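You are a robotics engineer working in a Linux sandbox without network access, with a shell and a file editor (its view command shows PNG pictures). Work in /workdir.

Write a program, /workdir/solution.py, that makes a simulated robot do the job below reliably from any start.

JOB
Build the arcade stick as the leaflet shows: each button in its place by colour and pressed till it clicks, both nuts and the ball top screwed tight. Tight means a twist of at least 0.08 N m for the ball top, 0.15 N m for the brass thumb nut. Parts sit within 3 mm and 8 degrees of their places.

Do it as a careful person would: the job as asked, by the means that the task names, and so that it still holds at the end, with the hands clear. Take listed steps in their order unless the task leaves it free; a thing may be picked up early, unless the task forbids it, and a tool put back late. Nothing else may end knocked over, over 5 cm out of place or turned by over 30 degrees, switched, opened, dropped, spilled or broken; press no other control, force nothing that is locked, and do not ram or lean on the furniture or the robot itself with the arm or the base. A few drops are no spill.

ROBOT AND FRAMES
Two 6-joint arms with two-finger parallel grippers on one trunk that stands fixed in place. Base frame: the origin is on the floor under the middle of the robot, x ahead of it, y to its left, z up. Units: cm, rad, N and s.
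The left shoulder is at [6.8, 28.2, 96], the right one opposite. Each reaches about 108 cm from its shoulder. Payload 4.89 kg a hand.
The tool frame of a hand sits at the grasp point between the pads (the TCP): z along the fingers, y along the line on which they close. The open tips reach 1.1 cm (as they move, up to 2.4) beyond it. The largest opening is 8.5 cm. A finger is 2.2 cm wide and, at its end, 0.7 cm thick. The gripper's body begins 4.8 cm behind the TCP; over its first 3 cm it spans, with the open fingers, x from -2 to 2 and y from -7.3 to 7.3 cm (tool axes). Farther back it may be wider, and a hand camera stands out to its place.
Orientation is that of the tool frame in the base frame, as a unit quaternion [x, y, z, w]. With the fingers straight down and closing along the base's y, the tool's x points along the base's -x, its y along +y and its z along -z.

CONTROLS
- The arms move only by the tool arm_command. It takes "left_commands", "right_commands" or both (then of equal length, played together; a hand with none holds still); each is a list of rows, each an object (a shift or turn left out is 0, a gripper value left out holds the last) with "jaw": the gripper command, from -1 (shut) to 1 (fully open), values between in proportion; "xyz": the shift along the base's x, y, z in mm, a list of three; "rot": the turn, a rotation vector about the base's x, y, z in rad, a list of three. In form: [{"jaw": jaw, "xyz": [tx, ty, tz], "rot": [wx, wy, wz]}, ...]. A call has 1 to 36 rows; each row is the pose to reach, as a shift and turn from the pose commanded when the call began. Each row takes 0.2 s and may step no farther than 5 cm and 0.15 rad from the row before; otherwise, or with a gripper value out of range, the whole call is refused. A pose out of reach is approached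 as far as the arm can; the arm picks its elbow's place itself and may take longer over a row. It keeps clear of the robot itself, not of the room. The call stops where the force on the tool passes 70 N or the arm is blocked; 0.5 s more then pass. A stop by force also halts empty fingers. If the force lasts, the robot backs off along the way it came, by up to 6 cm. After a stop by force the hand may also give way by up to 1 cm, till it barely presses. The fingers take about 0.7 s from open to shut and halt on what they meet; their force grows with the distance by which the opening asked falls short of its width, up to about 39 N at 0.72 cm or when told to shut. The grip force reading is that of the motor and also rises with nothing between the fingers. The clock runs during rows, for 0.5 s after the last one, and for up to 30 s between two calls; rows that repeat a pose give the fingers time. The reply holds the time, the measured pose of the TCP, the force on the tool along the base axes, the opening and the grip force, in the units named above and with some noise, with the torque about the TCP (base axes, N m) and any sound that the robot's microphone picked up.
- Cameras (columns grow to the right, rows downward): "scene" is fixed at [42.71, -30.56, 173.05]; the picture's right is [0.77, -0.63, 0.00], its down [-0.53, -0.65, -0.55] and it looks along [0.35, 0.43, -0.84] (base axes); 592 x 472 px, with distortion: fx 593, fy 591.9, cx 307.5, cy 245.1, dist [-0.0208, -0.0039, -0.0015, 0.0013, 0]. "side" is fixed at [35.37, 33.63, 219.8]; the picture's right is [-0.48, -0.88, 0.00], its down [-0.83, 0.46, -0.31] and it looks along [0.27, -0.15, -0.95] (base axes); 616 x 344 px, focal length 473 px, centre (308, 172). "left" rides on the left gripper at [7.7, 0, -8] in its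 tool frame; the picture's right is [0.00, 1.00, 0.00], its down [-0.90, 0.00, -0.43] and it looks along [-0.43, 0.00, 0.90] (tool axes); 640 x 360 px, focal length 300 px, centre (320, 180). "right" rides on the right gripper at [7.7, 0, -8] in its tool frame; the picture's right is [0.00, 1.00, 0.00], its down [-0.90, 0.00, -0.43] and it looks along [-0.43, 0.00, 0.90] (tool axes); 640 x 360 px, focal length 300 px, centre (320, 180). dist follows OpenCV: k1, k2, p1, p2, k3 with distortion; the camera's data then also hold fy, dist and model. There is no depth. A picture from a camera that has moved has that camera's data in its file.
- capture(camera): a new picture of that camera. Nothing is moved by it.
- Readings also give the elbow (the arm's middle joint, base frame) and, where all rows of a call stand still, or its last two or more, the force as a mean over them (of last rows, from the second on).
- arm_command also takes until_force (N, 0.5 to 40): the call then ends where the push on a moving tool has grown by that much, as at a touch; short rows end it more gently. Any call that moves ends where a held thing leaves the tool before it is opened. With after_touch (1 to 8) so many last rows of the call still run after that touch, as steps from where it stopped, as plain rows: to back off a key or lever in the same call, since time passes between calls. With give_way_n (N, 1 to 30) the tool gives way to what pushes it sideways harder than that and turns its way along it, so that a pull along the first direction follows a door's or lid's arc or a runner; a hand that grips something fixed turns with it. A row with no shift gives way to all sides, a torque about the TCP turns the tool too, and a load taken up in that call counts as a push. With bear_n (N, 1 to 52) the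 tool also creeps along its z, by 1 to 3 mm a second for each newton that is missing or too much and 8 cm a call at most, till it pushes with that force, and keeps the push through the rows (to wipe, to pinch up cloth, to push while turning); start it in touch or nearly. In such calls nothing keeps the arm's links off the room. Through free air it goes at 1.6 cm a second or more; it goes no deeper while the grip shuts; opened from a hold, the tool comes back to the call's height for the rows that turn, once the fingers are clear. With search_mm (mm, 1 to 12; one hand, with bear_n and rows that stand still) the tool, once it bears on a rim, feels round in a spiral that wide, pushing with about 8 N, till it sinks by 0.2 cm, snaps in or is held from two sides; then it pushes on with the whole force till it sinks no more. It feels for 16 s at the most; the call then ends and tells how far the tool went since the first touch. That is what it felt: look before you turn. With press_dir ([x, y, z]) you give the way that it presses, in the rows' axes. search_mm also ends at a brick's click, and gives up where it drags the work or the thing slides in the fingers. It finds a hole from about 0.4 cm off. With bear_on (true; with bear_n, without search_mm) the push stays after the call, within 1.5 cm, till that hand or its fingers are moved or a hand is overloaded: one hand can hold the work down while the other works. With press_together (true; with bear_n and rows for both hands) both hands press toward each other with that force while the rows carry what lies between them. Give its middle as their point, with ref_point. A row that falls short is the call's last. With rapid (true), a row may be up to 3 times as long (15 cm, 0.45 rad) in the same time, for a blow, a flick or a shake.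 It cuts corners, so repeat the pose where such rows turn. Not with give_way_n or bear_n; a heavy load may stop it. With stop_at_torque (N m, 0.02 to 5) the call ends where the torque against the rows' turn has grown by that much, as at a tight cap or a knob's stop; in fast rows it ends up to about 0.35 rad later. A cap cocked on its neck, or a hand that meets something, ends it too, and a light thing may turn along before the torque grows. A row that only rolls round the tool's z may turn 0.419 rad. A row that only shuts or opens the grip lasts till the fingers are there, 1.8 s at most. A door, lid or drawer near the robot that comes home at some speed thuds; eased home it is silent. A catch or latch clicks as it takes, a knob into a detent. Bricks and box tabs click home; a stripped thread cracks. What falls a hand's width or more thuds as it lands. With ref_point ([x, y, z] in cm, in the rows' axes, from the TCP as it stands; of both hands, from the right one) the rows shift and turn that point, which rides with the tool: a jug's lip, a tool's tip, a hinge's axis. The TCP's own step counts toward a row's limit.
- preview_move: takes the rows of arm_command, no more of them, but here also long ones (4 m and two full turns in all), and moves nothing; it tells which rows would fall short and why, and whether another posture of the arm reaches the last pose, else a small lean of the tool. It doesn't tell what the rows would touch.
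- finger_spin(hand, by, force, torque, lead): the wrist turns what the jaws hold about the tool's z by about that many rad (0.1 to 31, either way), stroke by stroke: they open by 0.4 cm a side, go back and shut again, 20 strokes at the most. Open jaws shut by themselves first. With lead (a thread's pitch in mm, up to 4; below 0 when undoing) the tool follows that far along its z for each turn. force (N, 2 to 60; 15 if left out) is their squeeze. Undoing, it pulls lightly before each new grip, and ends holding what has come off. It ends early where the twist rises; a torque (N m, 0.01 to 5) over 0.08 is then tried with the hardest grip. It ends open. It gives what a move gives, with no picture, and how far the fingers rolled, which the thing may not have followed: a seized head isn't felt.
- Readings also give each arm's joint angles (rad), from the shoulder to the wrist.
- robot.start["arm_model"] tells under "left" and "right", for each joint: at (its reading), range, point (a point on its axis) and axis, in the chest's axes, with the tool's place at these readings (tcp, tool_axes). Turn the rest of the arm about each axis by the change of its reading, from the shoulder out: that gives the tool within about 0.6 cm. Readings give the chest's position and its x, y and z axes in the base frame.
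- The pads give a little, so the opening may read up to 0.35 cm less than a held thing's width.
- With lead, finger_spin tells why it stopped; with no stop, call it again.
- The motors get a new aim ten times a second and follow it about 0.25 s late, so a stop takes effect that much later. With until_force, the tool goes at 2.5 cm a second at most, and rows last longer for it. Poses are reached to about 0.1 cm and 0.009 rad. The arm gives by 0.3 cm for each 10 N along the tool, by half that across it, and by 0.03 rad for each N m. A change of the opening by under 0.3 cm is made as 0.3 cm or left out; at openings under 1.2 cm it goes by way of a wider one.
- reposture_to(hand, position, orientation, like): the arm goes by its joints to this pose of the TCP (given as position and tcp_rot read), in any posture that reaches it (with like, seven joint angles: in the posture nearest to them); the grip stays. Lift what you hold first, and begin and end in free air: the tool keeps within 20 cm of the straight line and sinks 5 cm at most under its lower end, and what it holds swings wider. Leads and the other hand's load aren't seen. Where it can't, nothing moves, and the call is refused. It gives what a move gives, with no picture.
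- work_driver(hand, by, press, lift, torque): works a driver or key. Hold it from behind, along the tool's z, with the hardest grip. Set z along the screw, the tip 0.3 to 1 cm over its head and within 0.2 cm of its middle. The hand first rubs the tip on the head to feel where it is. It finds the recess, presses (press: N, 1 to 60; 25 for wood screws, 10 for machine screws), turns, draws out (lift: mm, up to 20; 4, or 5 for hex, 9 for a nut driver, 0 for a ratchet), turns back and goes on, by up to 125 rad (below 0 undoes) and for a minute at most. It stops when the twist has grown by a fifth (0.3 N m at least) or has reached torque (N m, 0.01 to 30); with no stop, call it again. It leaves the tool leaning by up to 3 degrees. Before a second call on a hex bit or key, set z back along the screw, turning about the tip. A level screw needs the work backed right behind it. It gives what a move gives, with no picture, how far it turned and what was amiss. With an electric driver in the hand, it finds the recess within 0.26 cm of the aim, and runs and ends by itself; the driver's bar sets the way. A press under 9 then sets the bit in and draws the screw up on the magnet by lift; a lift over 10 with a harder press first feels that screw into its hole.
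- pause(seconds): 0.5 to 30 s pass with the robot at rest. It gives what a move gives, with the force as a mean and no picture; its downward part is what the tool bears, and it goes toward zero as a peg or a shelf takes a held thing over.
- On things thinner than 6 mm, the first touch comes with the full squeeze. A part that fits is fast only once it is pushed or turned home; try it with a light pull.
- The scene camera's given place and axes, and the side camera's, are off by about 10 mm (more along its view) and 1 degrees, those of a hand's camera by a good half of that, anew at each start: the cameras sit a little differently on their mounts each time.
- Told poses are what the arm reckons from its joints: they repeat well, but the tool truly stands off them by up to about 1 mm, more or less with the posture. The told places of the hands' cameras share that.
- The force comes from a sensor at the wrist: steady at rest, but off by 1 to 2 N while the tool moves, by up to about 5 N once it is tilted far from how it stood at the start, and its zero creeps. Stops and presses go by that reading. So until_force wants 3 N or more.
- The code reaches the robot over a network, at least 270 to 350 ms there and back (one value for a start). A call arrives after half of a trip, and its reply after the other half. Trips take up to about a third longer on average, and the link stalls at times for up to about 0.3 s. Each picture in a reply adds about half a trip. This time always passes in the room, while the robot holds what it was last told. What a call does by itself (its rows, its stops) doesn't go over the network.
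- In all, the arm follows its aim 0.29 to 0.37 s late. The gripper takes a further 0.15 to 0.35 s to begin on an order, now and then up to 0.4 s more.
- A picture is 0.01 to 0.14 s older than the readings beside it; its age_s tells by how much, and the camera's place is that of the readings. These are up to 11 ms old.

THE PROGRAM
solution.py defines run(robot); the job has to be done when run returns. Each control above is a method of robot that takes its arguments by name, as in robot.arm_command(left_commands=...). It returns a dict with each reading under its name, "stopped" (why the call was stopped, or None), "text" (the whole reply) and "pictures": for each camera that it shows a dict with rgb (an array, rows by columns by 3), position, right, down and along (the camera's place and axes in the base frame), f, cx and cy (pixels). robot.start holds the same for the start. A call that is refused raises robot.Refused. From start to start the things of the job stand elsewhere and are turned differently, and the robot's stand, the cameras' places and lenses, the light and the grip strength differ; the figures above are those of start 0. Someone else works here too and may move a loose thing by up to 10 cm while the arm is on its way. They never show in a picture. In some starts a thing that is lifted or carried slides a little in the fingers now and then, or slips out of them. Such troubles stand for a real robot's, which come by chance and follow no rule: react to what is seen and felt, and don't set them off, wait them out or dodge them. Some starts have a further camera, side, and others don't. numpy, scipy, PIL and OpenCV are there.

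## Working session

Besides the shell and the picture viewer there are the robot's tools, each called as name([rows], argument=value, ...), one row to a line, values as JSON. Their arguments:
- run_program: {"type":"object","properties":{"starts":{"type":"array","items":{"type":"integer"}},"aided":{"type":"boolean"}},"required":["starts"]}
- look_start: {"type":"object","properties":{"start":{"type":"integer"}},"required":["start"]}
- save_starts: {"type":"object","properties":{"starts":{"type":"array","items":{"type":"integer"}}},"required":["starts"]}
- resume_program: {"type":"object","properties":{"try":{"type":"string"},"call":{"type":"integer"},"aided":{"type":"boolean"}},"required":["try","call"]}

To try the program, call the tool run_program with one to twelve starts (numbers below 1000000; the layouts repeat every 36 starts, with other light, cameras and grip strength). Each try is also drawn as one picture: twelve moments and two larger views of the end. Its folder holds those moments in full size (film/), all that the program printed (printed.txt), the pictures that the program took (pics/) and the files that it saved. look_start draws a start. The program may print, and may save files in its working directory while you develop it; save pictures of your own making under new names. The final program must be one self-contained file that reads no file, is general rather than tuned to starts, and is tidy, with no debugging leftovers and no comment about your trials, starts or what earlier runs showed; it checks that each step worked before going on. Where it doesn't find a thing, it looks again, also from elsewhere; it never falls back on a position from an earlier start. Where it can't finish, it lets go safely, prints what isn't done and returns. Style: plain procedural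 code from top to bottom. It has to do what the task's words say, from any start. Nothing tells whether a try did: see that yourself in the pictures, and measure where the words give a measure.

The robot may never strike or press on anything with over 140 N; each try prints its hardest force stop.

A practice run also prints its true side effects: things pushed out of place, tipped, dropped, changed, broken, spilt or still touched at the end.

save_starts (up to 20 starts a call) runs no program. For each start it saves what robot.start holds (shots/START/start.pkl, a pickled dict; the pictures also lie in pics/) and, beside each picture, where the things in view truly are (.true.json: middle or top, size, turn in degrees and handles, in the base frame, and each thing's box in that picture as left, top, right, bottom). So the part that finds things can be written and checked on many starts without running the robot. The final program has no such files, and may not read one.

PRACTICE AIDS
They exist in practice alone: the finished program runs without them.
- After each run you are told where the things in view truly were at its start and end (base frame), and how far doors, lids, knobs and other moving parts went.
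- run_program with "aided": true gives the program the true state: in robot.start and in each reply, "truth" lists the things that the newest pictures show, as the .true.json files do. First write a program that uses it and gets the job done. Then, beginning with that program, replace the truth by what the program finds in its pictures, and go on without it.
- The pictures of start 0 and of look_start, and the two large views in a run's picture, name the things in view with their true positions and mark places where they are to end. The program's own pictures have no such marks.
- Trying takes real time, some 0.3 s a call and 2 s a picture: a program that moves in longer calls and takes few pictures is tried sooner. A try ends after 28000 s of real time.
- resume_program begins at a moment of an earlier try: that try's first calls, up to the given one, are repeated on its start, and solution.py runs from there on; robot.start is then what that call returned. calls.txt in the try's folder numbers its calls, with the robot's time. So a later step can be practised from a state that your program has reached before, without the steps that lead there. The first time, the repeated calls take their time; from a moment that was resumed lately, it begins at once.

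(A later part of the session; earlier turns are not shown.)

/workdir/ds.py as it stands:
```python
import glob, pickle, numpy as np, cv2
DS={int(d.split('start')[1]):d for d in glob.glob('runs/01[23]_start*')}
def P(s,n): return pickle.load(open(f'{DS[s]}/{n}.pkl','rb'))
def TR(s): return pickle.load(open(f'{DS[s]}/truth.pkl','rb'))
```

```bash
cd /workdir && ls && wc -l src/*.py && cat mk.py && cat x_drop.py && cat lib.py
```

```text
base.py
c0.npy
cal.pkl
cal0.py
cal1.py
col.pkl
crop.py
dbg.py
ds.py
e1.py
e2.py
e3.py
e4.py
ed.py
grid.py
lg.sh
lg2.sh
lib.py
mk.py
mont.py
pics
rect.py
runs
shots
solution.py
src
src_bak1
src_bak2
src_bak3
src_bak4
st.py
start0
t1.py
t2.py
t3.py
t4.py
t5.py
t6.py
t7.py
t8.py
t9.py
tr.py
v
x_drop.py
  233 src/a_shapes.py
  181 src/b_vision.py
  330 src/c_parts.py
  227 src/d_plan.py
  152 src/e_move.py
  326 src/f_find.py
  467 src/g_job.py
 1916 total
"""mk.py [final] | [steps=N] [resume=runs/xxx/stepNN.pkl]"""
import sys, glob, base64, pickle
a=dict(x.split('=') if '=' in x else (x,1) for x in sys.argv[1:])
s=''.join(open(f).read() for f in sorted(glob.glob('/workdir/src/*.py')))
if 'final' in a:
    s=''.join(l for l in s.splitlines(True) if not l.rstrip().endswith('#D'))
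else:
    r=open(a['resume'],'rb').read() if 'resume' in a else b''
    if r: print('call',pickle.loads(r)['calls'])
    s+=open('/workdir/dbg.py').read()+f"\nRESUME={base64.b64encode(r)!r}\nSTEPS={a.get('steps',99)}\nSKIP={a.get('skip','@').split(',')}\n"
    if 'extra' in a: s+=open(a['extra']).read()
compile(s,'solution.py','exec'); open('/workdir/solution.py','w').write(s); print(len(s.splitlines()),'lines')

_insert = insert
def insert(plan, place):
    hand = plan['hand']; kind = HELD[hand]['kind']
    if kind in DROPS:
        DROPS.remove(kind)
        rng = np.random.default_rng(int(1e4 * MOUNT['left'][0] ** 2) + len(kind))
        over = (4.5 if kind == 'panel' else SEATS[kind][0]) + 1.8
        R = plan['set_R']; p = place_of(kind, place, over) - R @ HELD[hand]['p']
        poses = route(hand, (p, R), opening_of(hand)); f = rng.uniform(0.1, 0.85)
        n = max(1, int(len(poses) * f)); log('DROP', kind, f, poses[n - 1][0])
        command(hand, poses + poses[-1:] * 6, {n - 1: HELD[hand]['opening'] + 0.3, min(n + 4, len(poses) + 3): 0})
        check_hold(hand)
        log('DROP FAILED')
    return _insert(plan, place)
DROPS = ['nut', 'small button', 'sleeve', 'washer', 'ball']
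_mark = mark_step
import glob, pickle, time
for _f in sorted(glob.glob('/workdir/src/*.py')): exec(compile(open(_f).read(),_f,'exec'))
from ds import DS,P,TR
np.set_printoptions(precision=3,suppress=True,linewidth=200)
def V(p,hand):
    r=p['reading']; return dict(develop(p,hand,np.array(r[hand+'_position']),Rotation.from_quat(r[hand+'_tcp_rot']).as_matrix(),r[hand+'_gripper_width']),rgb=p['rgb'])
def DV(s,n): return V(P(s,n),'right' if n[0] in 'RB' else 'left')
def truthof(s,name): return [t for t in TR(s) if t['name']==name]
def overlay(view,things,k=2,crop=None,others=(),span=2):
    im=(np.clip(view['light'],0,1)**(1/2.2)*255).astype(np.uint8)[:,:,::-1].copy()
    im=cv2.resize(im,None,fx=k,fy=k,interpolation=cv2.INTER_CUBIC)
    for t in things:
        m=find_edges(t,view,span,others)
        if not m: continue
        px=project(view,to_world(t,m['local']))
        for a,o,tr in zip(px,m['offset'],m['trust']):
            c=(0,255,0) if abs(o)<0.6 and tr>.5 else (0,255,255) if abs(o)<1.2 and tr>.3 else (0,0,255)
            cv2.circle(im,tuple(((a+.5)*k-.5).round().astype(int)),1 if k>3 else 0,c if k<=3 else (255,0,0) if c==(0,255,0) else c,-1)
    if crop is not None:
        c=(project(view,crop[0])*k).astype(int); w=int(crop[1]*k)
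        im=cv2.copyMakeBorder(im,2*w,2*w,2*w,2*w,cv2.BORDER_CONSTANT); c=np.clip(c,-w,[im.shape[1]-3*w,im.shape[0]-3*w])+2*w
        im=im[c[1]-w:c[1]+w,c[0]-w:c[0]+w]
    return im[::-1,::-1].copy()
def sheet(ims,cols,out='v/a.png'):
    H=max(i.shape[0] for i in ims); W=max(i.shape[1] for i in ims)
    o=[cv2.copyMakeBorder(i,0,H-i.shape[0]+2,0,W-i.shape[1]+2,cv2.BORDER_CONSTANT) for i in ims]
    while len(o)%cols: o.append(np.zeros_like(o[0]))
    cv2.imwrite('/workdir/'+out,np.vstack([np.hstack(o[i:i+cols]) for i in range(0,len(o),cols)]))
def lab(im,s): cv2.putText(im,str(s),(3,14),0,0.45,(0,0,0),3); cv2.putText(im,str(s),(3,14),0,0.45,(255,255,255),1); return im
def yawof(t): return np.degrees(bearing(t['R'][:,0]))
def edgecheck(items,groups,span=3):
    """items: [(thing,[views])]; groups: name->edge rows. prints displacement along the two face normals"""
    for name,rows in groups.items():
        sides={}
        for r in rows: sides.setdefault(tuple(r[3:9].round(2)) if not name.startswith('r') else 0,[]).append(r)
        for key,rr in sides.items():
            rr=np.array(rr); A=[];b=[];W=[]
            for t,views in items:
                sh=dict(t['shape'],edges=rr); tt=dict(t,shape=sh)
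                for v in views:
                    m=find_edges(tt,v,span)
                    if not m: continue
                    d=np.linalg.norm(m['local'][:,None]-rr[None,:,:3],axis=2); ok=d.min(1)<1e-6; j=d.argmin(1)
                    Pw=to_world(t,m['local']); p0=project(v,Pw)
                    a=np.stack([((project(v,Pw+0.01*rr[j,k:k+3]@t['R'].T)-p0)*m['normal']).sum(1)*100 for k in(3,6)],1)
                    A.append(a[ok]);b.append(m['offset'][ok]);W.append(m['trust'][ok])
            if not A or sum(map(len,A))<5: continue
            A,b,W=np.vstack(A),np.concatenate(b),np.concatenate(W); x=np.zeros(2)
            for tol in(3,2,1,.7,.5):
                w=W/(1+((b-A@x)/tol)**2)**2; H=A.T@(A*w[:,None])+np.eye(2)*300; x=np.linalg.solve(H,A.T@(b*w))
            print(name,key if key==0 else np.array(key[3:]),'n',len(b),'along face a,b',x,'sd',np.sqrt(np.diag(np.linalg.inv(H))),'mad',np.median(abs(b-A@x)).round(2),'trust',W.mean().round(2))
def section(v,t,w=2.4,k=150,step=.5):
    """picture rectified onto the plane through the thing's axis that faces the camera"""
    a=t['R'][:,2]; d=camera(v)[0]-t['p']; e=unit(np.cross(a,d))
    g=(np.arange(int(2*w*k))+.5)/k-w; X,Y=np.meshgrid(g,-g)
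    im=cv2.remap(v['rgb'][:,:,::-1],project(v,t['p']+X[...,None]*e+Y[...,None]*a).astype(np.float32),None,cv2.INTER_CUBIC).copy(); ov=im.copy()
    for x in np.arange(-4,4.1,step):
        c=int((x+w)*k); cv2.line(ov,(c,0),(c,9999),(0,0,255)); cv2.line(ov,(0,c),(9999,c),(0,0,255))
    return cv2.addWeighted(im,.7,ov,.3,0)
def usecal(s):
    cal=pickle.load(open('/workdir/cal.pkl','rb')); MOUNT['left'][:]=cal[s]['left']; MOUNT['right'][:]=cal[s].get('right',0); return cal[s]
def useworld(s):
    cal=usecal(s); WORLD.clear()
    for k in('case','panel','lever','strip'): WORLD[k]=make(k,*cal[k])
    WORLD['mat']=dict(p=WORLD['strip']['p']*[1,1,0]+[10,1.5,0],R=np.eye(3),half=np.array([18.5,45.5]))
exec(open('/workdir/dbg.py').read())
def log(*a): print(' '.join(map(_s,a)))
def metas(run):
    out=[]
    with open(glob.glob(f'/workdir/runs/{run}*')[0]+'/views.pkl','rb') as f:
        while True:
            try: out.append(pickle.load(f))
            except EOFError: return out
def RV(run,n,state=False):
    """picture n (1-based) of a run; state=True also loads the program's state at that time"""
    d=glob.glob(f'/workdir/runs/{run}*')[0]; m=metas(run)[n-1]
    fs=sorted((f for f in glob.glob(d+'/pics/*.png') if not f.split('/')[-1].startswith('000')),key=lambda f:int(f.split('/')[-1].split('_')[0]))
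    rgb=cv2.imread(fs[n-1])[:,:,::-1].copy()
    if state: load_state(m['state'])
    return dict(develop(dict(m,rgb=rgb),m['hand'],*m['pose'],m['opening']),rgb=rgb)
def upgrade():
    if 'stand' in WORLD: WORLD['stand']['shape']=SHAPES['stand']
    for m in ASSEMBLY+SPOTS:
        if m['kind']=='nut': m['colour']='brass'
def RVS(run,ns):
    vs=[RV(run,n,True) for n in ns]; upgrade(); return vs
```

```bash
cd /workdir && cat src/a_shapes.py src/b_vision.py
```

```text
from functools import partial

import cv2
import numpy as np
from scipy.ndimage import map_coordinates
from scipy.spatial.transform import Rotation

UP = np.array([0.0, 0.0, 1.0])
BOX, ROD, BALL = 0, 2, 3      # kinds of solid, by how many of their axes are round


# ---------------------------------------------------------------- small geometry

def unit(v):
    v = np.asarray(v, float)
    return v / np.maximum(np.linalg.norm(v, axis=-1, keepdims=True), 1e-9)


def turn(rotvec):
    return Rotation.from_rotvec(rotvec).as_matrix()


def spin(angle):
    return turn([0.0, 0.0, angle])


def heading(angle):
    return np.array([np.cos(angle), np.sin(angle), 0.0])


def bearing(v):
    return np.arctan2(v[1], v[0])


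def wrap(angle):
    return (angle + np.pi) % (2 * np.pi) - np.pi


def swing(a, b):
    """The shortest turn that takes direction a to direction b."""
    axis = np.cross(a, b)
    if np.linalg.norm(axis) < 1e-8:
        axis = np.cross(a, [0.6, 0.8, 0.0])
    return turn(unit(axis) * np.arccos(np.clip(np.dot(a, b), -1, 1)))


def tilt(thing):
    return np.degrees(np.arccos(np.clip(thing['R'][2, 2], -1, 1)))


def to_world(thing, points):
    return np.asarray(points, float) @ thing['R'].T + thing['p']


# ---------------------------------------------------------------- shapes of the parts

def box(x0, x1, y0, y1, z0, z1):
    return BOX, np.array([x0 + x1, y0 + y1, z0 + z1]) / 2, np.abs([x1 - x0, y1 - y0, z1 - z0]) / 2


def rod(radius, z0, z1, x=0.0, y=0.0):
    return ROD, np.array([x, y, (z0 + z1) / 2]), np.array([radius, radius, (z1 - z0) / 2])


def edge(points, face_a, face_b, weight):
    """Rows of: a point on an edge, the normals of its two faces, its weight when both faces show."""
    n = len(points)
    return np.hstack([points, np.broadcast_to(face_a, (n, 3)), np.broadcast_to(face_b, (n, 3)),
                      np.full((n, 1), weight)])


def ring(radius, z, facing=1, outward=1, x=0.0, y=0.0, weight=0.5, step=0.25):
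    n = max(10, int(2 * np.pi * radius / step))
    out = np.array([heading(2 * np.pi * i / n) for i in range(n)])
    return edge(out * radius + [x, y, z], facing * UP, outward * out, weight)


def frame(x, y, half_x, half_y, z, facing=1, outward=1, weight=0.5, step=0.4):
    rows = []
    for out, depth, length in (([1, 0, 0], half_x, half_y), ([0, 1, 0], half_y, half_x)):
        for side in (np.array(out), -np.array(out)):
            along = np.linspace(0.25 - length, length - 0.25, max(3, int(2 * length / step)))
            points = side * depth + np.outer(along, np.cross(UP, side)) + [x, y, z]
            rows.append(edge(points, facing * UP, outward * side, weight))
    return np.vstack(rows)


def posts(half_x, half_y, z0, z1):
    heights = np.arange(z0 + 0.2, z1 - 0.1, 0.4)
    return np.vstack([edge(np.outer(heights, UP) + [a * half_x, b * half_y, 0], [a, 0, 0], [0, b, 0], 0.0)
                      for a in (-1, 1) for b in (-1, 1)])


def shape(solid, edges, top, **more):
    size = max(np.linalg.norm(np.abs(centre) + half) for _, centre, half in solid)
    return dict(solid=solid, edges=np.vstack(edges), top=top, size=size, **more)


def turned(sections, more_edges=(), **more):
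    """The shape of a part made of coaxial sections (radius, from, to), listed from its foot."""
    edges = list(more_edges)
    for i, (radius, z0, z1) in enumerate(sections):
        if i == 0 or sections[i - 1][0] < radius:
            edges.append(ring(radius, z0, -1))
        if i == len(sections) - 1 or sections[i + 1][0] < radius:
            edges.append(ring(radius, z1))
    return shape([rod(*s) for s in sections], edges, sections[-1][2], **more)


STUDS = [(-13.1, -7.0), (13.1, 7.0)]
SHAFT = (-7.8, -0.6)
SMALL_HOLES = [(2.7, 5.5), (6.5, 5.5)]
UPPER_ROW = [(-1.1, -0.2), (2.7, 1.3), (6.5, 1.3), (10.3, 0.7)]
LOWER_ROW = [(-1.1, -4.2), (2.7, -2.7), (6.5, -2.7), (10.3, -3.3)]
HOLES = [(h, r) for holes, r in ((STUDS, 0.3), ([SHAFT] + SMALL_HOLES, 1.2), (UPPER_ROW + LOWER_ROW, 1.5))
         for h in holes]

# The origin of the panel is on its top face, that of the case is level with its rim.
SHAPES = {
    'panel': shape(
        [box(-14, 14, -9, 9, -0.4, 0)],
        [frame(0, 0, 14, 9, 0, weight=0), frame(0, 0, 14, 9, -0.4, -1)]
        + [ring(r, 0, 1, -1, x, y, weight=0) for (x, y), r in HOLES], 0.0),
    'case': shape(
        [box(-13.95, 13.95, s * 7.25, s * 8.95, -5.2, -0.12) for s in (-1, 1)]
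        + [box(s * 12.25, s * 13.95, -8.95, 8.95, -5.2, -0.12) for s in (-1, 1)]
        + [box(-10.7, -4.9, s * 2.56 - 0.6, s * 2.92 - 0.6, -4.48, -3.3) for s in (-1, 1)]
        + [box(s * 2.56 - 7.8, s * 2.92 - 7.8, -3.5, 2.3, -4.48, -3.3) for s in (-1, 1)]
        + [box(-13.9, 13.9, -8.9, 8.9, -5.2, -4.48)] + [rod(0.25, 0, 1.4, x, y) for x, y in STUDS],
        [frame(0, 0, 13.96, 8.96, -0.12, weight=0.2), frame(0, 0, 12.25, 7.24, -0.12, 1, -1, weight=0.2),
         frame(0, 0, 14, 9, -5.15, -1), posts(13.96, 8.96, -5.2, -0.1), frame(0, 0, 12.21, 7.2, -4.47, 1, -1),
         frame(*SHAFT, 2.93, 2.93, -3.28, weight=0, step=0.2), frame(*SHAFT, 2.92, 2.92, -4.47, step=0.2),
         frame(*SHAFT, 2.56, 2.56, -3.3, 1, -1, weight=0, step=0.2), frame(4, 4.52, 3.55, 1.9, -4.33, weight=0)], 0.0,
        hull=[box(-13.9, 13.9, -8.9, 8.9, -5.2, -0.12)]),
    'lever': shape(
        [box(-2.5, 2.5, -2.5, 2.5, -3.2, 0), rod(0.325, 0, 4.3), rod(0.275, 4.3, 5.3)],
        [frame(0, 0, 2.5, 2.5, 0, step=0.2), frame(0, 0, 2.5, 2.5, -1.25, -1), frame(0, 0, 2.46, 2.46, -3.2, -1),
         posts(2.48, 2.48, -3.2, 0), ring(0.25, 5.3, weight=0)], 0.0),
    'strip': shape([box(-13.4, 13.4, -2.1, 2.1, -1, 0)], [frame(0, 0, 13.4, 2.1, 0, weight=0.2), frame(0, 0, 13.4, 2.1, -1, -1)], 0.0),
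    'stand': shape([box(-11.65, -10.45, -7.45, 7.5, -2.6, -0.4), box(11.85, 13.05, -7.45, 7.5, -2.6, -0.4),
                    box(-11, 12, -7.45, -5.9, -2.6, -1.8)], [np.zeros((0, 10))], 0.0),
    'button': turned([(1.27, -1.5, -1.28), (1.46, -1.28, 0.7), (1.65, 0.7, 1.07), (1.25, 1.07, 1.45)]),
    'small button': turned([(0.97, -1.5, -1.28), (1.16, -1.28, 0.7), (1.35, 0.7, 1.07), (0.95, 1.07, 1.45)]),
    'nut': turned([(0.62, -1.1, -0.05), (1.18, -0.05, 1.1)], [ring(0.27, -1.1, -1, -1)]),
    'sleeve': turned([(0.6, -2.1, 2.1)], [ring(0.4, 2.1, 1, -1), ring(0.4, -2.1, -1, -1)]),
    'washer': turned([(1.9, -0.1, 0.1)], [ring(0.7, 0.1, 1, -1), ring(0.7, -0.1, -1, -1)]),
    'ball': shape([(BALL, np.zeros(3), np.full(3, 1.75)), rod(0.9, -1.76, -1.4)],
                  [ring(0.32, -1.76, -1, -1, weight=1, step=0.1), ring(0.9, -1.76, -1, weight=0.3)], 1.75),
    'peg': turned([(0.35, -2.0, 0)]),
    'spot': turned([(1.8, -1.5, 1.8)]),
}
ROUND = ('button', 'small button', 'nut', 'sleeve', 'washer', 'ball')


def make(kind, p, R=np.eye(3), **more):
    return dict(kind=kind, shape=SHAPES[kind], p=np.array(p, float), R=R, **more)


def gap(thing, points):
    """Signed distance from each point to the thing."""
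    local = (points - thing['p']) @ thing['R']
    nearest = np.full(local.shape[:-1], np.inf)
    for k, centre, half in thing['shape']['solid']:
        d = local - centre
        over = np.abs(d[..., k:]) - half[k:]
        if k:
            over = np.concatenate([np.linalg.norm(d[..., :k], axis=-1, keepdims=True) - half[0], over], axis=-1)
        nearest = np.minimum(nearest, np.linalg.norm(np.maximum(over, 0), axis=-1) + np.minimum(over.max(-1), 0))
    return nearest


def hides(thing, points, eye, shrink=0.02):
    """Whether the thing lies between each point and the eye."""
    start = (points - thing['p']) @ thing['R']
    way = (eye - points) @ thing['R'] + 1e-9
    hidden = np.zeros(len(points), bool)
    for k, centre, half in thing['shape']['solid']:
        d, half = start - centre, half - shrink
        t0, t1 = (-half[k:] - d[:, k:]) / way[:, k:], (half[k:] - d[:, k:]) / way[:, k:]
        enter, leave = np.minimum(t0, t1).max(1, initial=0.0), np.maximum(t0, t1).min(1, initial=1.0)
        if k:
            a, b = (way[:, :k] ** 2).sum(1), (way[:, :k] * d[:, :k]).sum(1)
            root = np.sqrt(np.maximum(b * b - a * ((d[:, :k] ** 2).sum(1) - half[0] ** 2), 0))
            enter, leave = np.maximum(enter, (-b - root) / a), np.minimum(leave, (root - b) / a)
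        hidden |= enter < leave
    return hidden


def contour(thing, eye):
    """The thing's edges as seen from the eye: points and outward directions in its own frame, and weights."""
    local_eye = (eye - thing['p']) @ thing['R']
    edges = thing['shape']['edges']
    points, face_a, face_b = edges[:, :3], edges[:, 3:6], edges[:, 6:9]
    sight = unit(local_eye - points)
    a, b = (face_a * sight).sum(1), (face_b * sight).sum(1)
    weight = np.where(a * b < 0, 1.0, np.where(a > 0, edges[:, 9], 0.0))
    out = unit(np.cross(np.cross(face_a, face_b), sight))
    out *= np.sign((out * (face_a + face_b)).sum(1))[:, None]
    rows = [np.c_[points, out, weight]]
    for k, centre, half in thing['shape']['solid']:
        to_eye = (local_eye - centre) * ([1, 1, 0] if k == ROD else 1)
        sine = half[0] / max(np.linalg.norm(to_eye), 1e-6)
        if k == BOX or sine > 0.9:
            continue
        if k == ROD:
            n = max(1, int(2 * half[2] / 0.25))
            across = np.outer(np.repeat([-1, 1], n), np.cross(UP, unit(to_eye)))
            along = np.outer(np.tile((2 * np.arange(n) + 1) / n - 1, 2), UP * half[2])
        else:
            across = np.array([heading(i * np.pi / 24) for i in range(48)]) @ swing(UP, unit(to_eye)).T
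            along = 0.0
        out = across * np.sqrt(1 - sine ** 2) + unit(to_eye) * sine
        rows.append(np.c_[centre + out * half[0] + along, out, np.ones(len(out))])
    rows = np.vstack(rows)
    rows = rows[rows[:, 6] > 0]
    return rows[:, :3], rows[:, 3:6], rows[:, 6]


def tip_reach(opening):
    return 2.4 - 0.025 * (opening - 1.3) ** 2


def hand_solid(opening):
    """The gripper, its camera and the wrist, in the tool frame."""
    inner, tip = opening / 2, tip_reach(opening)
    solid = [box(-2, 2, -3.8, 3.8, -10, -4.8), rod(4.0, -24, -10), box(-5.4, -3, -1.7, 1.7, -12, -8),
             box(6.6, 10, -1.4, 1.4, -11.2, -8.1)]
    for s in (-1, 1):
        solid += [box(-1.1, 1.1, s * inner, s * (inner + 0.7), tip - 0.7, tip),
                  box(-1.1, 1.1, s * inner, s * (inner + 1.25), tip - 3.9, tip - 0.7),
                  box(-1.9, 1.9, s * inner, s * (inner + 3.2), tip - 5.6, tip - 3.9),
                  box(-2, 2, s * min(inner, 1.5), s * max(inner + 3.2, 6.5), -9.3, tip - 5.6)]
    return solid


# ---------------------------------------------------------------- pictures

MOUNT = {'left': np.zeros(6), 'right': np.zeros(6)}     # shift and turn of each hand camera on its mount


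def develop(picture, hand, tool_p, tool_R, opening):
    """A picture with what is needed to measure in it."""
    axes = np.array([picture['right'], picture['down'], picture['along']], float).T
    light = (picture['rgb'].astype(np.float32) / 255) ** 2.2
    return dict(hand=hand, at=np.array(picture['position'], float), axes=Rotation.from_matrix(axes).as_matrix(),
                f=picture['f'], centre=np.array([picture['cx'], picture['cy']]) - 0.5, light=light,
                tool_p=tool_p, tool_R=tool_R, opening=opening)


def camera(view):
    mount = MOUNT[view['hand']]
    return view['at'] + view['axes'] @ mount[:3], view['axes'] @ turn(mount[3:])


def project(view, points):
    eye, axes = camera(view)
    local = (points - eye) @ axes
    return local[..., :2] / np.maximum(local[..., 2:], 0.5) * view['f'] + view['centre']


def sample(image, pixels):
    pixels = np.asarray(pixels, np.float32)
    flat = pixels.reshape(-1, pixels.shape[-2], 2) if pixels.ndim > 2 else pixels[None]
    values = cv2.remap(image, flat, None, cv2.INTER_LINEAR, borderMode=cv2.BORDER_CONSTANT)
    return values.reshape(pixels.shape[:-1] + image.shape[2:])


def unblocked(view):
    """A mask of the picture without its border and the hand's own fingers."""
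    key = tuple(MOUNT[view['hand']].round(2))
    if view.get('mask_for') != key:
        mask = np.zeros(view['light'].shape[:2], np.uint8)
        mask[3:-3, 3:-3] = 1
        margin = 0.08 if MOUNT[view['hand']].any() else 0.8
        signs = np.array([[a, b, c] for a in (-1, 1) for b in (-1, 1) for c in (-1, 1)])
        for _, centre, half in hand_solid(view['opening'])[4:]:
            corners = project(view, (centre + signs * (half + margin)) @ view['tool_R'].T + view['tool_p'])
            cv2.fillConvexPoly(mask, cv2.convexHull(corners.round().astype(np.int32)), 0)
        view['mask'], view['mask_for'] = mask.astype(np.float32), key
    return view['mask']


def tone(light):
    """Brightness and two colour differences, about as the eye weighs them."""
    r, g, b = np.moveaxis(np.log(light + 0.02), -1, 0)
    return np.stack([0.2 * (r + g + b), r - g, (r + g) / 2 - b], axis=-1)


# ---------------------------------------------------------------- fitting a shape to the edges in pictures

def find_edges(thing, view, span, others=()):
    """For each visible point of the thing's contour, the nearest clear edge within span pixels."""
    eye = camera(view)[0]
    local, out, weight = contour(thing, eye)
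    if len(local) < 3:
        return None
    points = to_world(thing, local)
    pixels = project(view, points)
    seen = sample(unblocked(view), pixels) > 0.99
    for other in (thing, *others):
        seen[seen] = ~hides(other, points[seen], eye)
    if seen.sum() < 3:
        return None
    local, out, weight, points, pixels = local[seen], out[seen], weight[seen], points[seen], pixels[seen]
    tangent = np.cross(out @ thing['R'].T, unit(eye - points))
    along = unit(project(view, points + 0.01 * tangent) - pixels)
    normal = along[:, ::-1] * [1, -1]
    steps = np.arange(-span - 1.5, span + 1.51, 0.5)
    line = pixels[:, None] + normal[:, None] * steps[:, None]
    light = sum(sample(view['light'], line + along[:, None] * side) for side in (-1.2, 0, 1.2)) / 3
    contrast = np.linalg.norm(tone(light[:, 3:]) - tone(light[:, :-3]), axis=2)
    middles = (steps[3:] + steps[:-3]) / 2
    crest = (contrast >= np.roll(contrast, 1, 1)) & (contrast >= np.roll(contrast, -1, 1))
    crest[:, [0, -1]] = False
    merit = crest * contrast ** 0.7 * np.exp(-(middles / (0.8 * span)) ** 2)
    rows, best = np.arange(len(pixels)), merit.argmax(1)

    # A blurred edge lies where the light itself, not its logarithm, changes fastest.
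    change = light[:, 3:] - light[:, :-3]
    way = unit(change[rows, best] / (light[rows, best] + light[rows, best + 3] + 0.1) ** 2)
    slope = np.maximum((change * way[:, None]).sum(2), 0) * (np.abs(middles - middles[best, None]) < 1.6)
    slope = np.maximum(slope - 0.6 * slope.max(1, keepdims=True), 0)
    offset = (slope * middles).sum(1) / (slope.sum(1) + 1e-9)
    strength = contrast[rows, best] * (merit[rows, best] > 0) * thing.get('gain', 1.0)
    return dict(view=view, local=local, normal=normal, pixel=pixels + normal * offset[:, None], offset=offset,
                weight=weight, trust=strength ** 2 / (strength ** 2 + 0.15 ** 2))


def solve(thing, prior, matches, spread, tolerance, rounds=2, with_mount=False):
    """Moves the thing, and on request the camera's mount, so that its contour meets the edges found."""
    stiffness = 1 / np.r_[spread, [1.0] * 3 + [0.02] * 3 if with_mount else [1e-6] * 6] ** 2
    mount = MOUNT[matches[0]['view']['hand']]
    for _ in range(rounds):
        strayed = np.r_[thing['p'] - prior['p'], Rotation.from_matrix(thing['R'] @ prior['R'].T).as_rotvec(),
                        mount * with_mount]
        normal_matrix, pull = np.diag(stiffness), -stiffness * strayed
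        for m in matches:
            view = m['view']
            eye, axes = camera(view)
            points = to_world(thing, m['local'])
            seen = (points - eye) @ axes
            miss = ((m['pixel'] - project(view, points)) * m['normal']).sum(1)
            rate = np.c_[m['normal'], -(m['normal'] * seen[:, :2]).sum(1) / seen[:, 2]] * view['f'] / seen[:, 2:]
            moved = rate @ axes.T
            jacobian = np.c_[moved, np.cross(points - thing['p'], moved), -rate, -np.cross(seen, rate)]
            weight = m['weight'] * m['trust'] / (1 + (miss / tolerance) ** 2) ** 2 / (2 * tolerance) ** 2
            normal_matrix += jacobian.T @ (jacobian * weight[:, None])
            pull += jacobian.T @ (miss * weight)
        step = np.linalg.solve(normal_matrix, pull)
        thing['p'], thing['R'] = thing['p'] + step[:3], turn(step[3:6]) @ thing['R']
        mount += step[6:] * with_mount


def fit(thing, views, spread, spans=(6, 4, 3, 2, 2), others=(), with_mount=False):
    """A copy of the thing, fitted to the views; its 'support' is the share of its contour that shows."""
    fitted = dict(thing, support=0.0)
    for span in spans:
        matches = [m for m in (find_edges(fitted, view, span, others) for view in views) if m]
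        if not matches:
            return fitted
        solve(fitted, thing, matches, spread, 0.5 * span, with_mount=with_mount)
    weight, trust, offset = (np.concatenate([m[key] for m in matches]) for key in ('weight', 'trust', 'offset'))
    fitted['support'] = (weight * trust * np.exp(-offset ** 2 / 1.5)).sum() / (weight.sum() + 3)
    return fitted


def best_fit(guesses, views, spread, **options):
    return max((fit(guess, views, spread, **options) for guess in guesses), key=lambda thing: thing['support'])


# ---------------------------------------------------------------- finding the large things by their outline

def level_grid(centre, half_x, half_y, cell):
    x, y = np.meshgrid(np.arange(-half_x, half_x + cell, cell), np.arange(-half_y, half_y + cell, cell), indexing='ij')
    return np.stack([x, y, 0 * x], axis=-1) + centre


def scan(kind, views, centre, half_x, half_y, yaws, cell=0.25, count=1, allowed=None):
    """The places around the centre where the outline of the kind's top face best matches the views."""
    border = SHAPES[kind]['size']
    grid = level_grid(centre, half_x + border, half_y + border, cell)
    field, cover = np.zeros(grid.shape[:2], complex), np.full(grid.shape[:2], 0.3)
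    for view in views:
        pixels = project(view, grid)
        seen = cv2.erode(sample(unblocked(view), pixels), np.ones((5, 5))) > 0.99
        flat = cv2.GaussianBlur(tone(sample(cv2.blur(view['light'], (2, 2), anchor=(0, 0)), pixels - 0.5)), (0, 0), 0.8)
        doubled = ((np.gradient(flat, axis=0) + 1j * np.gradient(flat, axis=1)) ** 2).sum(2)
        field += seen * doubled / (np.abs(doubled) + 0.01)
        cover += seen
    field /= cover
    field = [cv2.GaussianBlur(part.astype(np.float32), (0, 0), 0.8) for part in (field.real, field.imag)]
    edges = SHAPES[kind]['edges']
    edges = edges[np.abs(edges[:, 2]) < 0.2]
    reach = int(border / cell) + 1
    best, best_yaw = np.full(grid.shape[:2], -1.0), np.zeros(grid.shape[:2])
    for yaw in yaws:
        cells = ((edges[:, :3] @ spin(yaw).T)[:, :2] / cell).round().astype(int) + reach
        angles = 2 * (np.arctan2(edges[:, 7], edges[:, 6]) + yaw)
        score = 0
        for part, wave in zip(field, (np.cos, np.sin)):
            template = np.zeros((2 * reach + 1, 2 * reach + 1), np.float32)
            np.add.at(template, tuple(cells.T), wave(angles) / len(edges))
            score = score + cv2.filter2D(part, -1, template, borderType=cv2.BORDER_CONSTANT)
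        best_yaw[score > best] = yaw
        best = np.maximum(best, score)
    best[(np.abs(grid - centre)[..., :2] > [half_x, half_y]).any(2)] = -1
    if allowed:
        best[~allowed(grid)] = -1
    found = []
    for _ in range(count):
        at = np.unravel_index(best.argmax(), best.shape)
        found.append(make(kind, grid[at], spin(best_yaw[at]), score=best[at]))
        best[np.linalg.norm(grid - grid[at], axis=2) < 1.2] = -1
    return found
```

```bash
cd /workdir && cat src/c_parts.py
```

```text
# ---------------------------------------------------------------- finding the small parts by colour and contour

MAT, TABLE = 75.6, 75.0                                  # heights of the cutting mat and of the bench under it
MAT_COLOUR = np.array([0.166, 0.286, 0.189], np.float32)
WORLD = {}                                               # the large things by kind, as last seen
SPOTS = []                                               # the loose small parts, as last seen
ASSEMBLY = []                                            # the case and all that is in its place on it
KINDS = {'teal': 'button', 'purple': 'button', 'orange': 'button', 'yellow': 'button', 'white': 'small button',
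         'brass': 'nut', 'black': 'sleeve', 'grey': 'washer', 'red': 'ball'}
WARM = {'orange', 'yellow', 'brass'}                     # brass looks yellow or orange, by what it mirrors

# The radius of each kind's coloured patch, and its height over what the part stands on.
BLOB = {'button': (1.5, 1.5), 'small button': (1.2, 2.2), 'nut': (1.1, 1.5), 'sleeve': (0.7, 1.6), 'washer': (1.8, 1.2),
        'ball': (1.7, 1.7)}


def ramp(value, low, high):
    return np.clip((value - low) / (high - low), 0, 1)


def tints(view):
    """How much each pixel looks like each colour, with the green mat as the reference for light and cast."""
    if 'tints' not in view:
        light = cv2.GaussianBlur(view['light'], (0, 0), 0.8)
        few = light[::4, ::4].reshape(-1, 3) + 0.004
        hue = np.log(few[:, [0, 2]] / few[:, [1]])
        green = (np.abs(hue - [-0.6, -0.45]) < [0.4, 0.45]).all(1) & (few[:, 1] > 0.08)
        if green.mean() > 0.02:
            green &= np.linalg.norm(hue - np.median(hue[green], axis=0), axis=1) < 0.2
            light = light * (MAT_COLOUR / np.median(few[green], axis=0))
        r, g, b = np.moveaxis(np.log(light + 0.01), -1, 0)
        red, blue, level = r - g, b - g, light.mean(2)
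        reddish = ramp(red + 0.3 * blue, 0.75, 1.1)
        yellowish = ramp(-red - 0.3 * blue, -0.08, 0.04)
        view['tints'] = {
            'mat': ramp(np.hypot(red + 0.52, blue + 0.39), 0.28, 0.16),
            'teal': ramp(red, -0.7, -0.95) * ramp(blue, -0.55, -0.35),
            'purple': ramp(blue, 0.15, 0.45),
            'red': reddish,
            'yellow': ramp(blue, -0.6, -0.9) * yellowish,
            'orange': ramp(red - blue, 1.15, 1.5) * ramp(blue, -0.62, -0.78) * (1 - yellowish) * (1 - reddish),
            'white': ramp(np.hypot(red + 0.03, blue + 0.12), 0.42, 0.25) * ramp(level, 0.2, 0.35),
            'black': ramp(level / cv2.GaussianBlur(level, (0, 0), 14), 0.65, 0.4) * ramp(level, 0.12, 0.07)
            * ramp(red, 0.45, 0.25) * ramp(red, -0.6, -0.45) * ramp(blue, -0.7, -0.5) * ramp(blue, 0.3, 0.15),
            'dark': ramp(level / np.percentile(level[::4, ::4], 85), 0.45, 0.3),
            'grey': ramp(np.hypot(red - 0.05, blue + 0.04), 0.3, 0.15) * ramp(level, 0.25, 0.17) * ramp(level, 0.03, 0.05)}
        view['tints']['brass'] = np.minimum(view['tints']['yellow'] + view['tints']['orange'], 1)
        if any(thing['kind'] == 'panel' for thing in ASSEMBLY):
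            view['tints']['white'] = white_off_panel(view, view['tints']['white'], level)
    return view['tints']


def white_off_panel(view, white, level):
    """Takes the panel out of a picture's white; a white part in front of it stays, by its shading."""
    pixels = np.stack(np.meshgrid(*(np.arange(1.5, n, 4) for n in white.shape[::-1])), axis=-1)
    panel = cv2.dilate(silhouette(WORLD['panel'], view, pixels).astype(np.uint8), np.ones((3, 3)))
    panel = cv2.resize(panel, white.shape[::-1]) > 0
    plain = cv2.erode(white, np.ones((9, 9)))
    slope = np.hypot(*np.gradient(np.log(cv2.GaussianBlur(level, (0, 0), 0.8) + 0.02)))
    grain = np.median(np.r_[slope[panel & (plain > 0.5)], 0])
    return np.where(panel, plain * ramp(slope - grain, 0.003 + grain, 0.018 + grain), white).astype(np.float32)


def large_things():
    return [thing for kind, thing in WORLD.items() if kind != 'mat']


def mounted_parts():
    return [thing for thing in ASSEMBLY if thing['kind'] in ROUND]


def level_distance(a, b):
    return np.linalg.norm((a - b)[..., :2], axis=-1)


def within(thing, points, half_x, half_y):
    local = (points - thing['p']) @ thing['R']
    return (np.abs(local[..., 0]) < half_x) & (np.abs(local[..., 1]) < half_y)


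def on_mat(points, margin=0.0):
    return within(WORLD['mat'], points, *(WORLD['mat']['half'] - margin))


def ground(points):
    """The height of what a loose part would rest on at each point."""
    height = np.where(on_mat(points), MAT, TABLE)
    for kind, half_x, half_y, rise in (('strip', 13.4, 2.1, 0), ('case', 14, 9, 0), ('case', 12.2, 7.2, -4.45),
                                       ('panel', 14, 9, 0)):
        if kind in WORLD:
            height = np.where(within(WORLD[kind], points, half_x, half_y), WORLD[kind]['p'][2] + rise, height)
    return height


def mosaic(views, colour, grid):
    """The colour at each point of the grid, averaged over the views that see it, and their number."""
    total, cover = np.zeros(grid.shape[:2], np.float32), np.zeros(grid.shape[:2], np.float32)
    for view in views:
        pixels = project(view, grid)
        seen = sample(unblocked(view), pixels) > 0.99
        for thing in large_things():
            hull = dict(thing, shape={'solid': thing['shape'].get('hull', thing['shape']['solid'])})
            seen[seen] = ~hides(hull, grid[seen], camera(view)[0])
        free = np.ones(view['light'].shape[:2], np.float32)
        for part in mounted_parts():
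            if part['colour'] == colour or {part['colour'], colour} <= WARM:
                outline = project(view, to_world(part, 1.15 * part['shape']['edges'][:, :3]))
                cv2.fillConvexPoly(free, cv2.convexHull(outline.round().astype(np.int32)), 0)
        total += seen * sample(tints(view)[colour] * free, pixels)
        cover += seen
    return total / np.maximum(cover, 1), cover


def blobs(views, colour, centre, half_x, half_y):
    """Patches of the colour that are about the size of a part, the clearest first."""
    radius, rise = BLOB[KINDS[colour]]
    cell = 0.25
    grid = level_grid(centre, half_x + 3, half_y + 3, cell)
    grid[..., 2] = ground(grid) + rise
    share, cover = mosaic(views, colour, grid)
    offsets = level_grid(np.zeros(3), 4, 4, cell)
    away, sector = np.linalg.norm(offsets, axis=2), (np.arctan2(offsets[..., 1], offsets[..., 0]) // (np.pi / 3)) % 6
    discs = [away < radius] + [(away > radius + 1.1) & (away < radius + 2.2) & (sector == i) for i in range(6)]
    inner, *outer = (cv2.filter2D(share, -1, disc / disc.sum()) for disc in discs)
    score = cv2.GaussianBlur(inner - np.sort(outer, axis=0)[-3:].mean(0), (0, 0), 1.5)
    score[(cover == 0) | (np.abs(grid - centre)[..., :2] > [half_x, half_y]).any(2) | ~on_mat(grid, -10)] = 0
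    found = []
    while score.max() > 0.08:
        at = np.unravel_index(score.argmax(), score.shape)
        found.append(make('spot', grid[at], colour=colour, score=score[at]))
        score[np.linalg.norm((grid - grid[at])[..., :2], axis=2) < 2.3] = 0
    return found


def cones(tilts):
    """Directions at each tilt from the vertical (in degrees), so many of them all round."""
    return [np.sin(np.radians(t)) * heading(2 * np.pi * i / n) + np.cos(np.radians(t)) * UP
            for t, n in tilts for i in range(n)]


def resting_axes(kind):
    """The ways in which a part's axis may point when it lies at rest."""
    return cones({'button': [(0, 1), (18, 6), (84, 18), (180, 1)], 'nut': [(0, 1), (63, 12), (90, 14), (180, 1)],
                  'sleeve': [(0, 1), (90, 26)], 'washer': [(0, 1)], 'ball': [(0, 1)]}[kind.split()[-1]])


def any_axes(kind):
    """The ways in which its axis may point when it leans on something; sleeve and washer are alike at both ends."""
    tilts = range(0, 1 if kind == 'ball' else 91 if kind in ('sleeve', 'washer') else 181, 18)
    return cones([(t, max(1, round(18 * np.sin(np.radians(t))))) for t in tilts])


def reach_along(part, direction):
    """How far the part reaches from its origin in the direction."""
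    way = direction @ part['R']
    return max(centre @ way + (half[0] if k == BALL else half[0] * np.hypot(*way[:2]) + half[2] * abs(way[2]) if k == ROD
                               else half @ np.abs(way)) for k, centre, half in part['shape']['solid'])


def hover(part):
    """How far the part floats over, or cuts into, the bench and what stands on it."""
    points, radius = to_world(part, part['shape']['edges'][:, :3]), 0.0
    if part['kind'] == 'ball':
        points, radius = part['p'][None], 1.75
    gaps = [points[:, 2] - np.where(on_mat(points), MAT, TABLE)]
    for thing in large_things() + mounted_parts():
        gaps.append(gap(thing, points))
        if thing['kind'] == 'panel':
            local = (points - thing['p']) @ thing['R']
            into_hole = np.max([r - np.linalg.norm(local[:, :2] - hole, axis=1) for hole, r in HOLES], axis=0)
            gaps[-1] = np.where(into_hole > 0, np.hypot(into_hole, np.maximum(gaps[-1], 0)), np.maximum(gaps[-1], into_hole))
    least = np.min(gaps) - radius
    return max(-least, least - 1.3 * (part['kind'] == 'washer'), 0)


def patch(view, middle, half):
    steps = np.arange(-half, half + 1.0)
    return np.stack(np.meshgrid(steps, steps), axis=-1) + middle


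def silhouette(part, view, pixels):
    eye, axes = camera(view)
    rays = np.concatenate([(pixels - view['centre']) / view['f'], np.ones(pixels.shape[:-1] + (1,))], axis=-1)
    return hides(part, (eye + 90 * rays @ axes.T).reshape(-1, 3), eye, 0).reshape(pixels.shape[:-1])


def edge_directions(view, faint):
    """The direction of the edge at each pixel, by its doubled angle; for faint edges without the soft shading."""
    if ('edges', faint) not in view:
        flat = tone(view['light'])
        flat = cv2.GaussianBlur(flat, (0, 0), 0.9 if faint else 1.2) - faint * cv2.GaussianBlur(flat, (0, 0), 3)
        doubled = ((np.gradient(flat, axis=1) + 1j * np.gradient(flat, axis=0)) ** 2).sum(2)
        doubled = unblocked(view) * doubled / (np.abs(doubled) + (0.0001 if faint else 0.004))
        view['edges', faint] = np.dstack([doubled.real, doubled.imag]).astype(np.float32)
    return view['edges', faint]


def best_place(part, views, places):
    """Of the places, the one where the part's contour and colour best match the views, and how well."""
    score = np.zeros(len(places))
    for view in views:
        eye = camera(view)[0]
        middle = project(view, part['p'])
        half = int(1.25 * view['f'] * (part['shape']['size'] + 0.2) / np.linalg.norm(part['p'] - eye))
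        local, out, weight = contour(part, eye)
        points = to_world(part, local)
        seen = ~hides(part, points, eye)
        pixels = project(view, points[seen])
        dx, dy = (project(view, points[seen] + 0.01 * out[seen] @ part['R'].T) - pixels).T
        waves = np.exp(2j * np.arctan2(dy, dx)) * weight[seen] / weight[seen].sum()
        lines = np.zeros((2 * half + 1, 2 * half + 1), complex)
        np.add.at(lines, tuple(np.clip((pixels - middle).round().astype(int) + half, 0, 2 * half).T[::-1]), waves)
        inside = silhouette(part, view, patch(view, middle, half)[::2, ::2]).astype(np.float32)
        inside = cv2.resize(inside, lines.shape)
        rim = cv2.dilate(inside, np.ones((9, 9))) - inside
        shifts = project(view, places) - middle
        wide = half + int(np.abs(shifts).max()) + 1
        window = patch(view, middle, wide)
        colour = tints(view)[part['colour']] if 'colour' in part else 1 - tints(view)['mat']
        slopes, colour = sample(edge_directions(view, 'gain' in part), window), sample(colour * unblocked(view), window)
        match = (cv2.filter2D(slopes[..., 0], -1, lines.real) + cv2.filter2D(slopes[..., 1], -1, lines.imag)
                 + 0.6 * cv2.filter2D(colour, -1, inside / inside.sum() - rim / rim.sum()))
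        score += map_coordinates(match, (shifts + wide).T[::-1], order=1)
    return places[score.argmax()], score.max() / len(views)


def colour_match(part, views, surroundings=1.0):
    """The share of the part's silhouette that has its colour, less what of that colour spills over its outline."""
    shares = []
    for view in views:
        window = patch(view, project(view, part['p']), 70)[::2, ::2]
        inside = silhouette(part, view, window).astype(np.float32)
        seen = sample(unblocked(view), window)
        rim = (cv2.dilate(inside, np.ones((11, 11))) - inside) * seen
        colour = sample(tints(view)[part['colour']], window)
        shares.append((colour * inside * seen).sum() / ((inside * seen).sum() + 5)
                      - surroundings * min(2 * (colour * rim).sum() / (rim.sum() + 5), 0.6))
    return np.mean(shares)


def standing_out(part):
    """The piece of a mounted part that stands over the panel."""
    low = WORLD['panel']['p'][2] - part['p'][2]
    solid = [rod(half[0], max(centre[2] - half[2], low), centre[2] + half[2]) if k == ROD else (k, centre, half)
             for k, centre, half in part['shape']['solid'] if centre[2] + half[2] > low]
    return dict(part, shape=dict(part['shape'], solid=solid))


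def ball_axis(ball, views):
    """The ball top's axis, from the dark hole in its collar; None where no view shows that hole."""
    axes = np.array([np.sin(t) * heading(a) + np.cos(t) * UP for t in np.radians(np.arange(40, 181, 4))
                     for a in np.arange(0, 2 * np.pi, 0.07 / max(np.sin(t), 0.03))])
    across = unit(np.cross(axes, [0.6, 0.8, 0.001]))
    circle = np.stack([across * np.cos(a) + np.cross(axes, across) * np.sin(a) for a in np.arange(8) * np.pi / 4], 1)
    total, cover = np.zeros(len(axes)), np.full(len(axes), 0.4)
    for view in views:
        hole = ball['p'] - 1.76 * axes
        red = np.log(view['light'][..., 0] + 0.02)
        dark, collar = (sample(red, project(view, hole[:, None] + r * circle)) for r in (0.16, 0.58))
        facing = ramp((unit(camera(view)[0] - hole) * -axes).sum(1), 0.3, 0.6) * sample(unblocked(view), project(view, hole))
        total += facing * (collar.min(1) - dark.mean(1))
        cover += facing
    contrast = total / cover
    log('  hole contrast', contrast.max(), axes[contrast.argmax()])  #D
    return axes[contrast.argmax()] if contrast.max() > 0.4 else None


def merit(part, views):
    """How well the part's contour and colour show in the views, and whether it can rest there."""
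    colour = colour_match(part, views, 0.0) + 0.25 if 'gain' in part else colour_match(part, views)
    return part['support'] + 0.6 * colour - 0.5 * max(hover(part) - 0.17, 0)


def small_part(colour, p, R=np.eye(3)):
    """The part of that colour; on the panel a white one has faint edges, which count for more."""
    faint = colour == 'white' and within(WORLD['panel'], p, 14, 9)
    return make(KINDS[colour], p, R, colour=colour, **({'gain': 3.0} if faint else {}))


def likely_poses(spot, views, axes, rises):
    """For each axis, the part of the spot's colour at its best place near the spot; the best of them first."""
    level = level_grid(spot['p'] * [1, 1, 0], 1.6, 1.6, 0.1).reshape(-1, 3)
    floors = np.unique((np.unique(ground(level))[:, None] + rises).round(1))
    guesses = []
    for axis in axes:
        part = small_part(spot['colour'], spot['p'], swing(UP, axis))
        places = np.vstack([level + height * UP for height in floors + reach_along(part, -UP)])
        part['p'], part['merit'] = best_place(part, views, places)
        guesses.append(part)
    return sorted(guesses, key=lambda part: -part['merit'])


def neighbours(part):
    """Poses that are easily taken for the part's own: a little shifted or tipped, and a nut's head the other way round."""
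    poses = [(part['p'] + 0.3 * way, part['R']) for way in np.vstack([np.eye(3), -np.eye(3)])]
    poses += [(part['p'], part['R'] @ turn(0.25 * heading(angle))) for angle in SPINS[::6]]
    poses += [(to_world(part, [0, 0, 1.05]), part['R'] @ turn([np.pi, 0, 0]))] * (part['kind'] == 'nut')
    return [dict(part, p=p, R=R) for p, R in poses]


def identify(spot, views, sought):
    """How the part at the coloured spot most likely lies; a sought part may also lean on something or stick in a hole."""
    kind = KINDS[spot['colour']]
    others = large_things() + mounted_parts()
    fits = []

    def try_pose(guess, spread, spans, handicap):
        part = fit(guess, views, spread, spans, others)
        fits.append(dict(part, merit=merit(part, views) - handicap))
        fits.sort(key=lambda part: -part['merit'])

    guesses = likely_poses(spot, views, resting_axes(kind), [0, 1.2] if kind == 'washer' else [0])
    for guess in guesses[:4] + [part for part in guesses[4:] if tilt(part) < 1]:
        lean = 1e-4 if kind == 'ball' else 0.02 if tilt(guess) % 180 < 1 else 0.12
        try_pose(guess, [0.3, 0.3, 0.1] + [lean] * 3, (4, 3, 2, 2), 0.0)
    if sought and fits[0]['merit'] < 1.2:
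        spread = [0.3] * 3 + [1e-4 if kind == 'ball' else 0.2] * 3
        rises = np.arange(-2.1 if within(WORLD['panel'], spot['p'], 14, 9) else 0, 1.6, 0.3)
        for guess in likely_poses(spot, views, any_axes(kind), rises)[:12]:
            try_pose(guess, spread, (5, 4, 3, 3, 2, 2), 0.1)
        for guess in neighbours(fits[0]) * (kind != 'ball'):
            try_pose(guess, spread, (4, 3, 3, 2, 2), 0.1)
    part = fits[0]
    log('  identify', spot['colour'], spot['p'], [(round(tilt(f)), round(f['merit'], 2)) for f in fits[:3]])  #D
    axis = ball_axis(part, views) if kind == 'ball' else None
    if axis is not None:
        part['R'] = swing(UP, axis)
    return part
```

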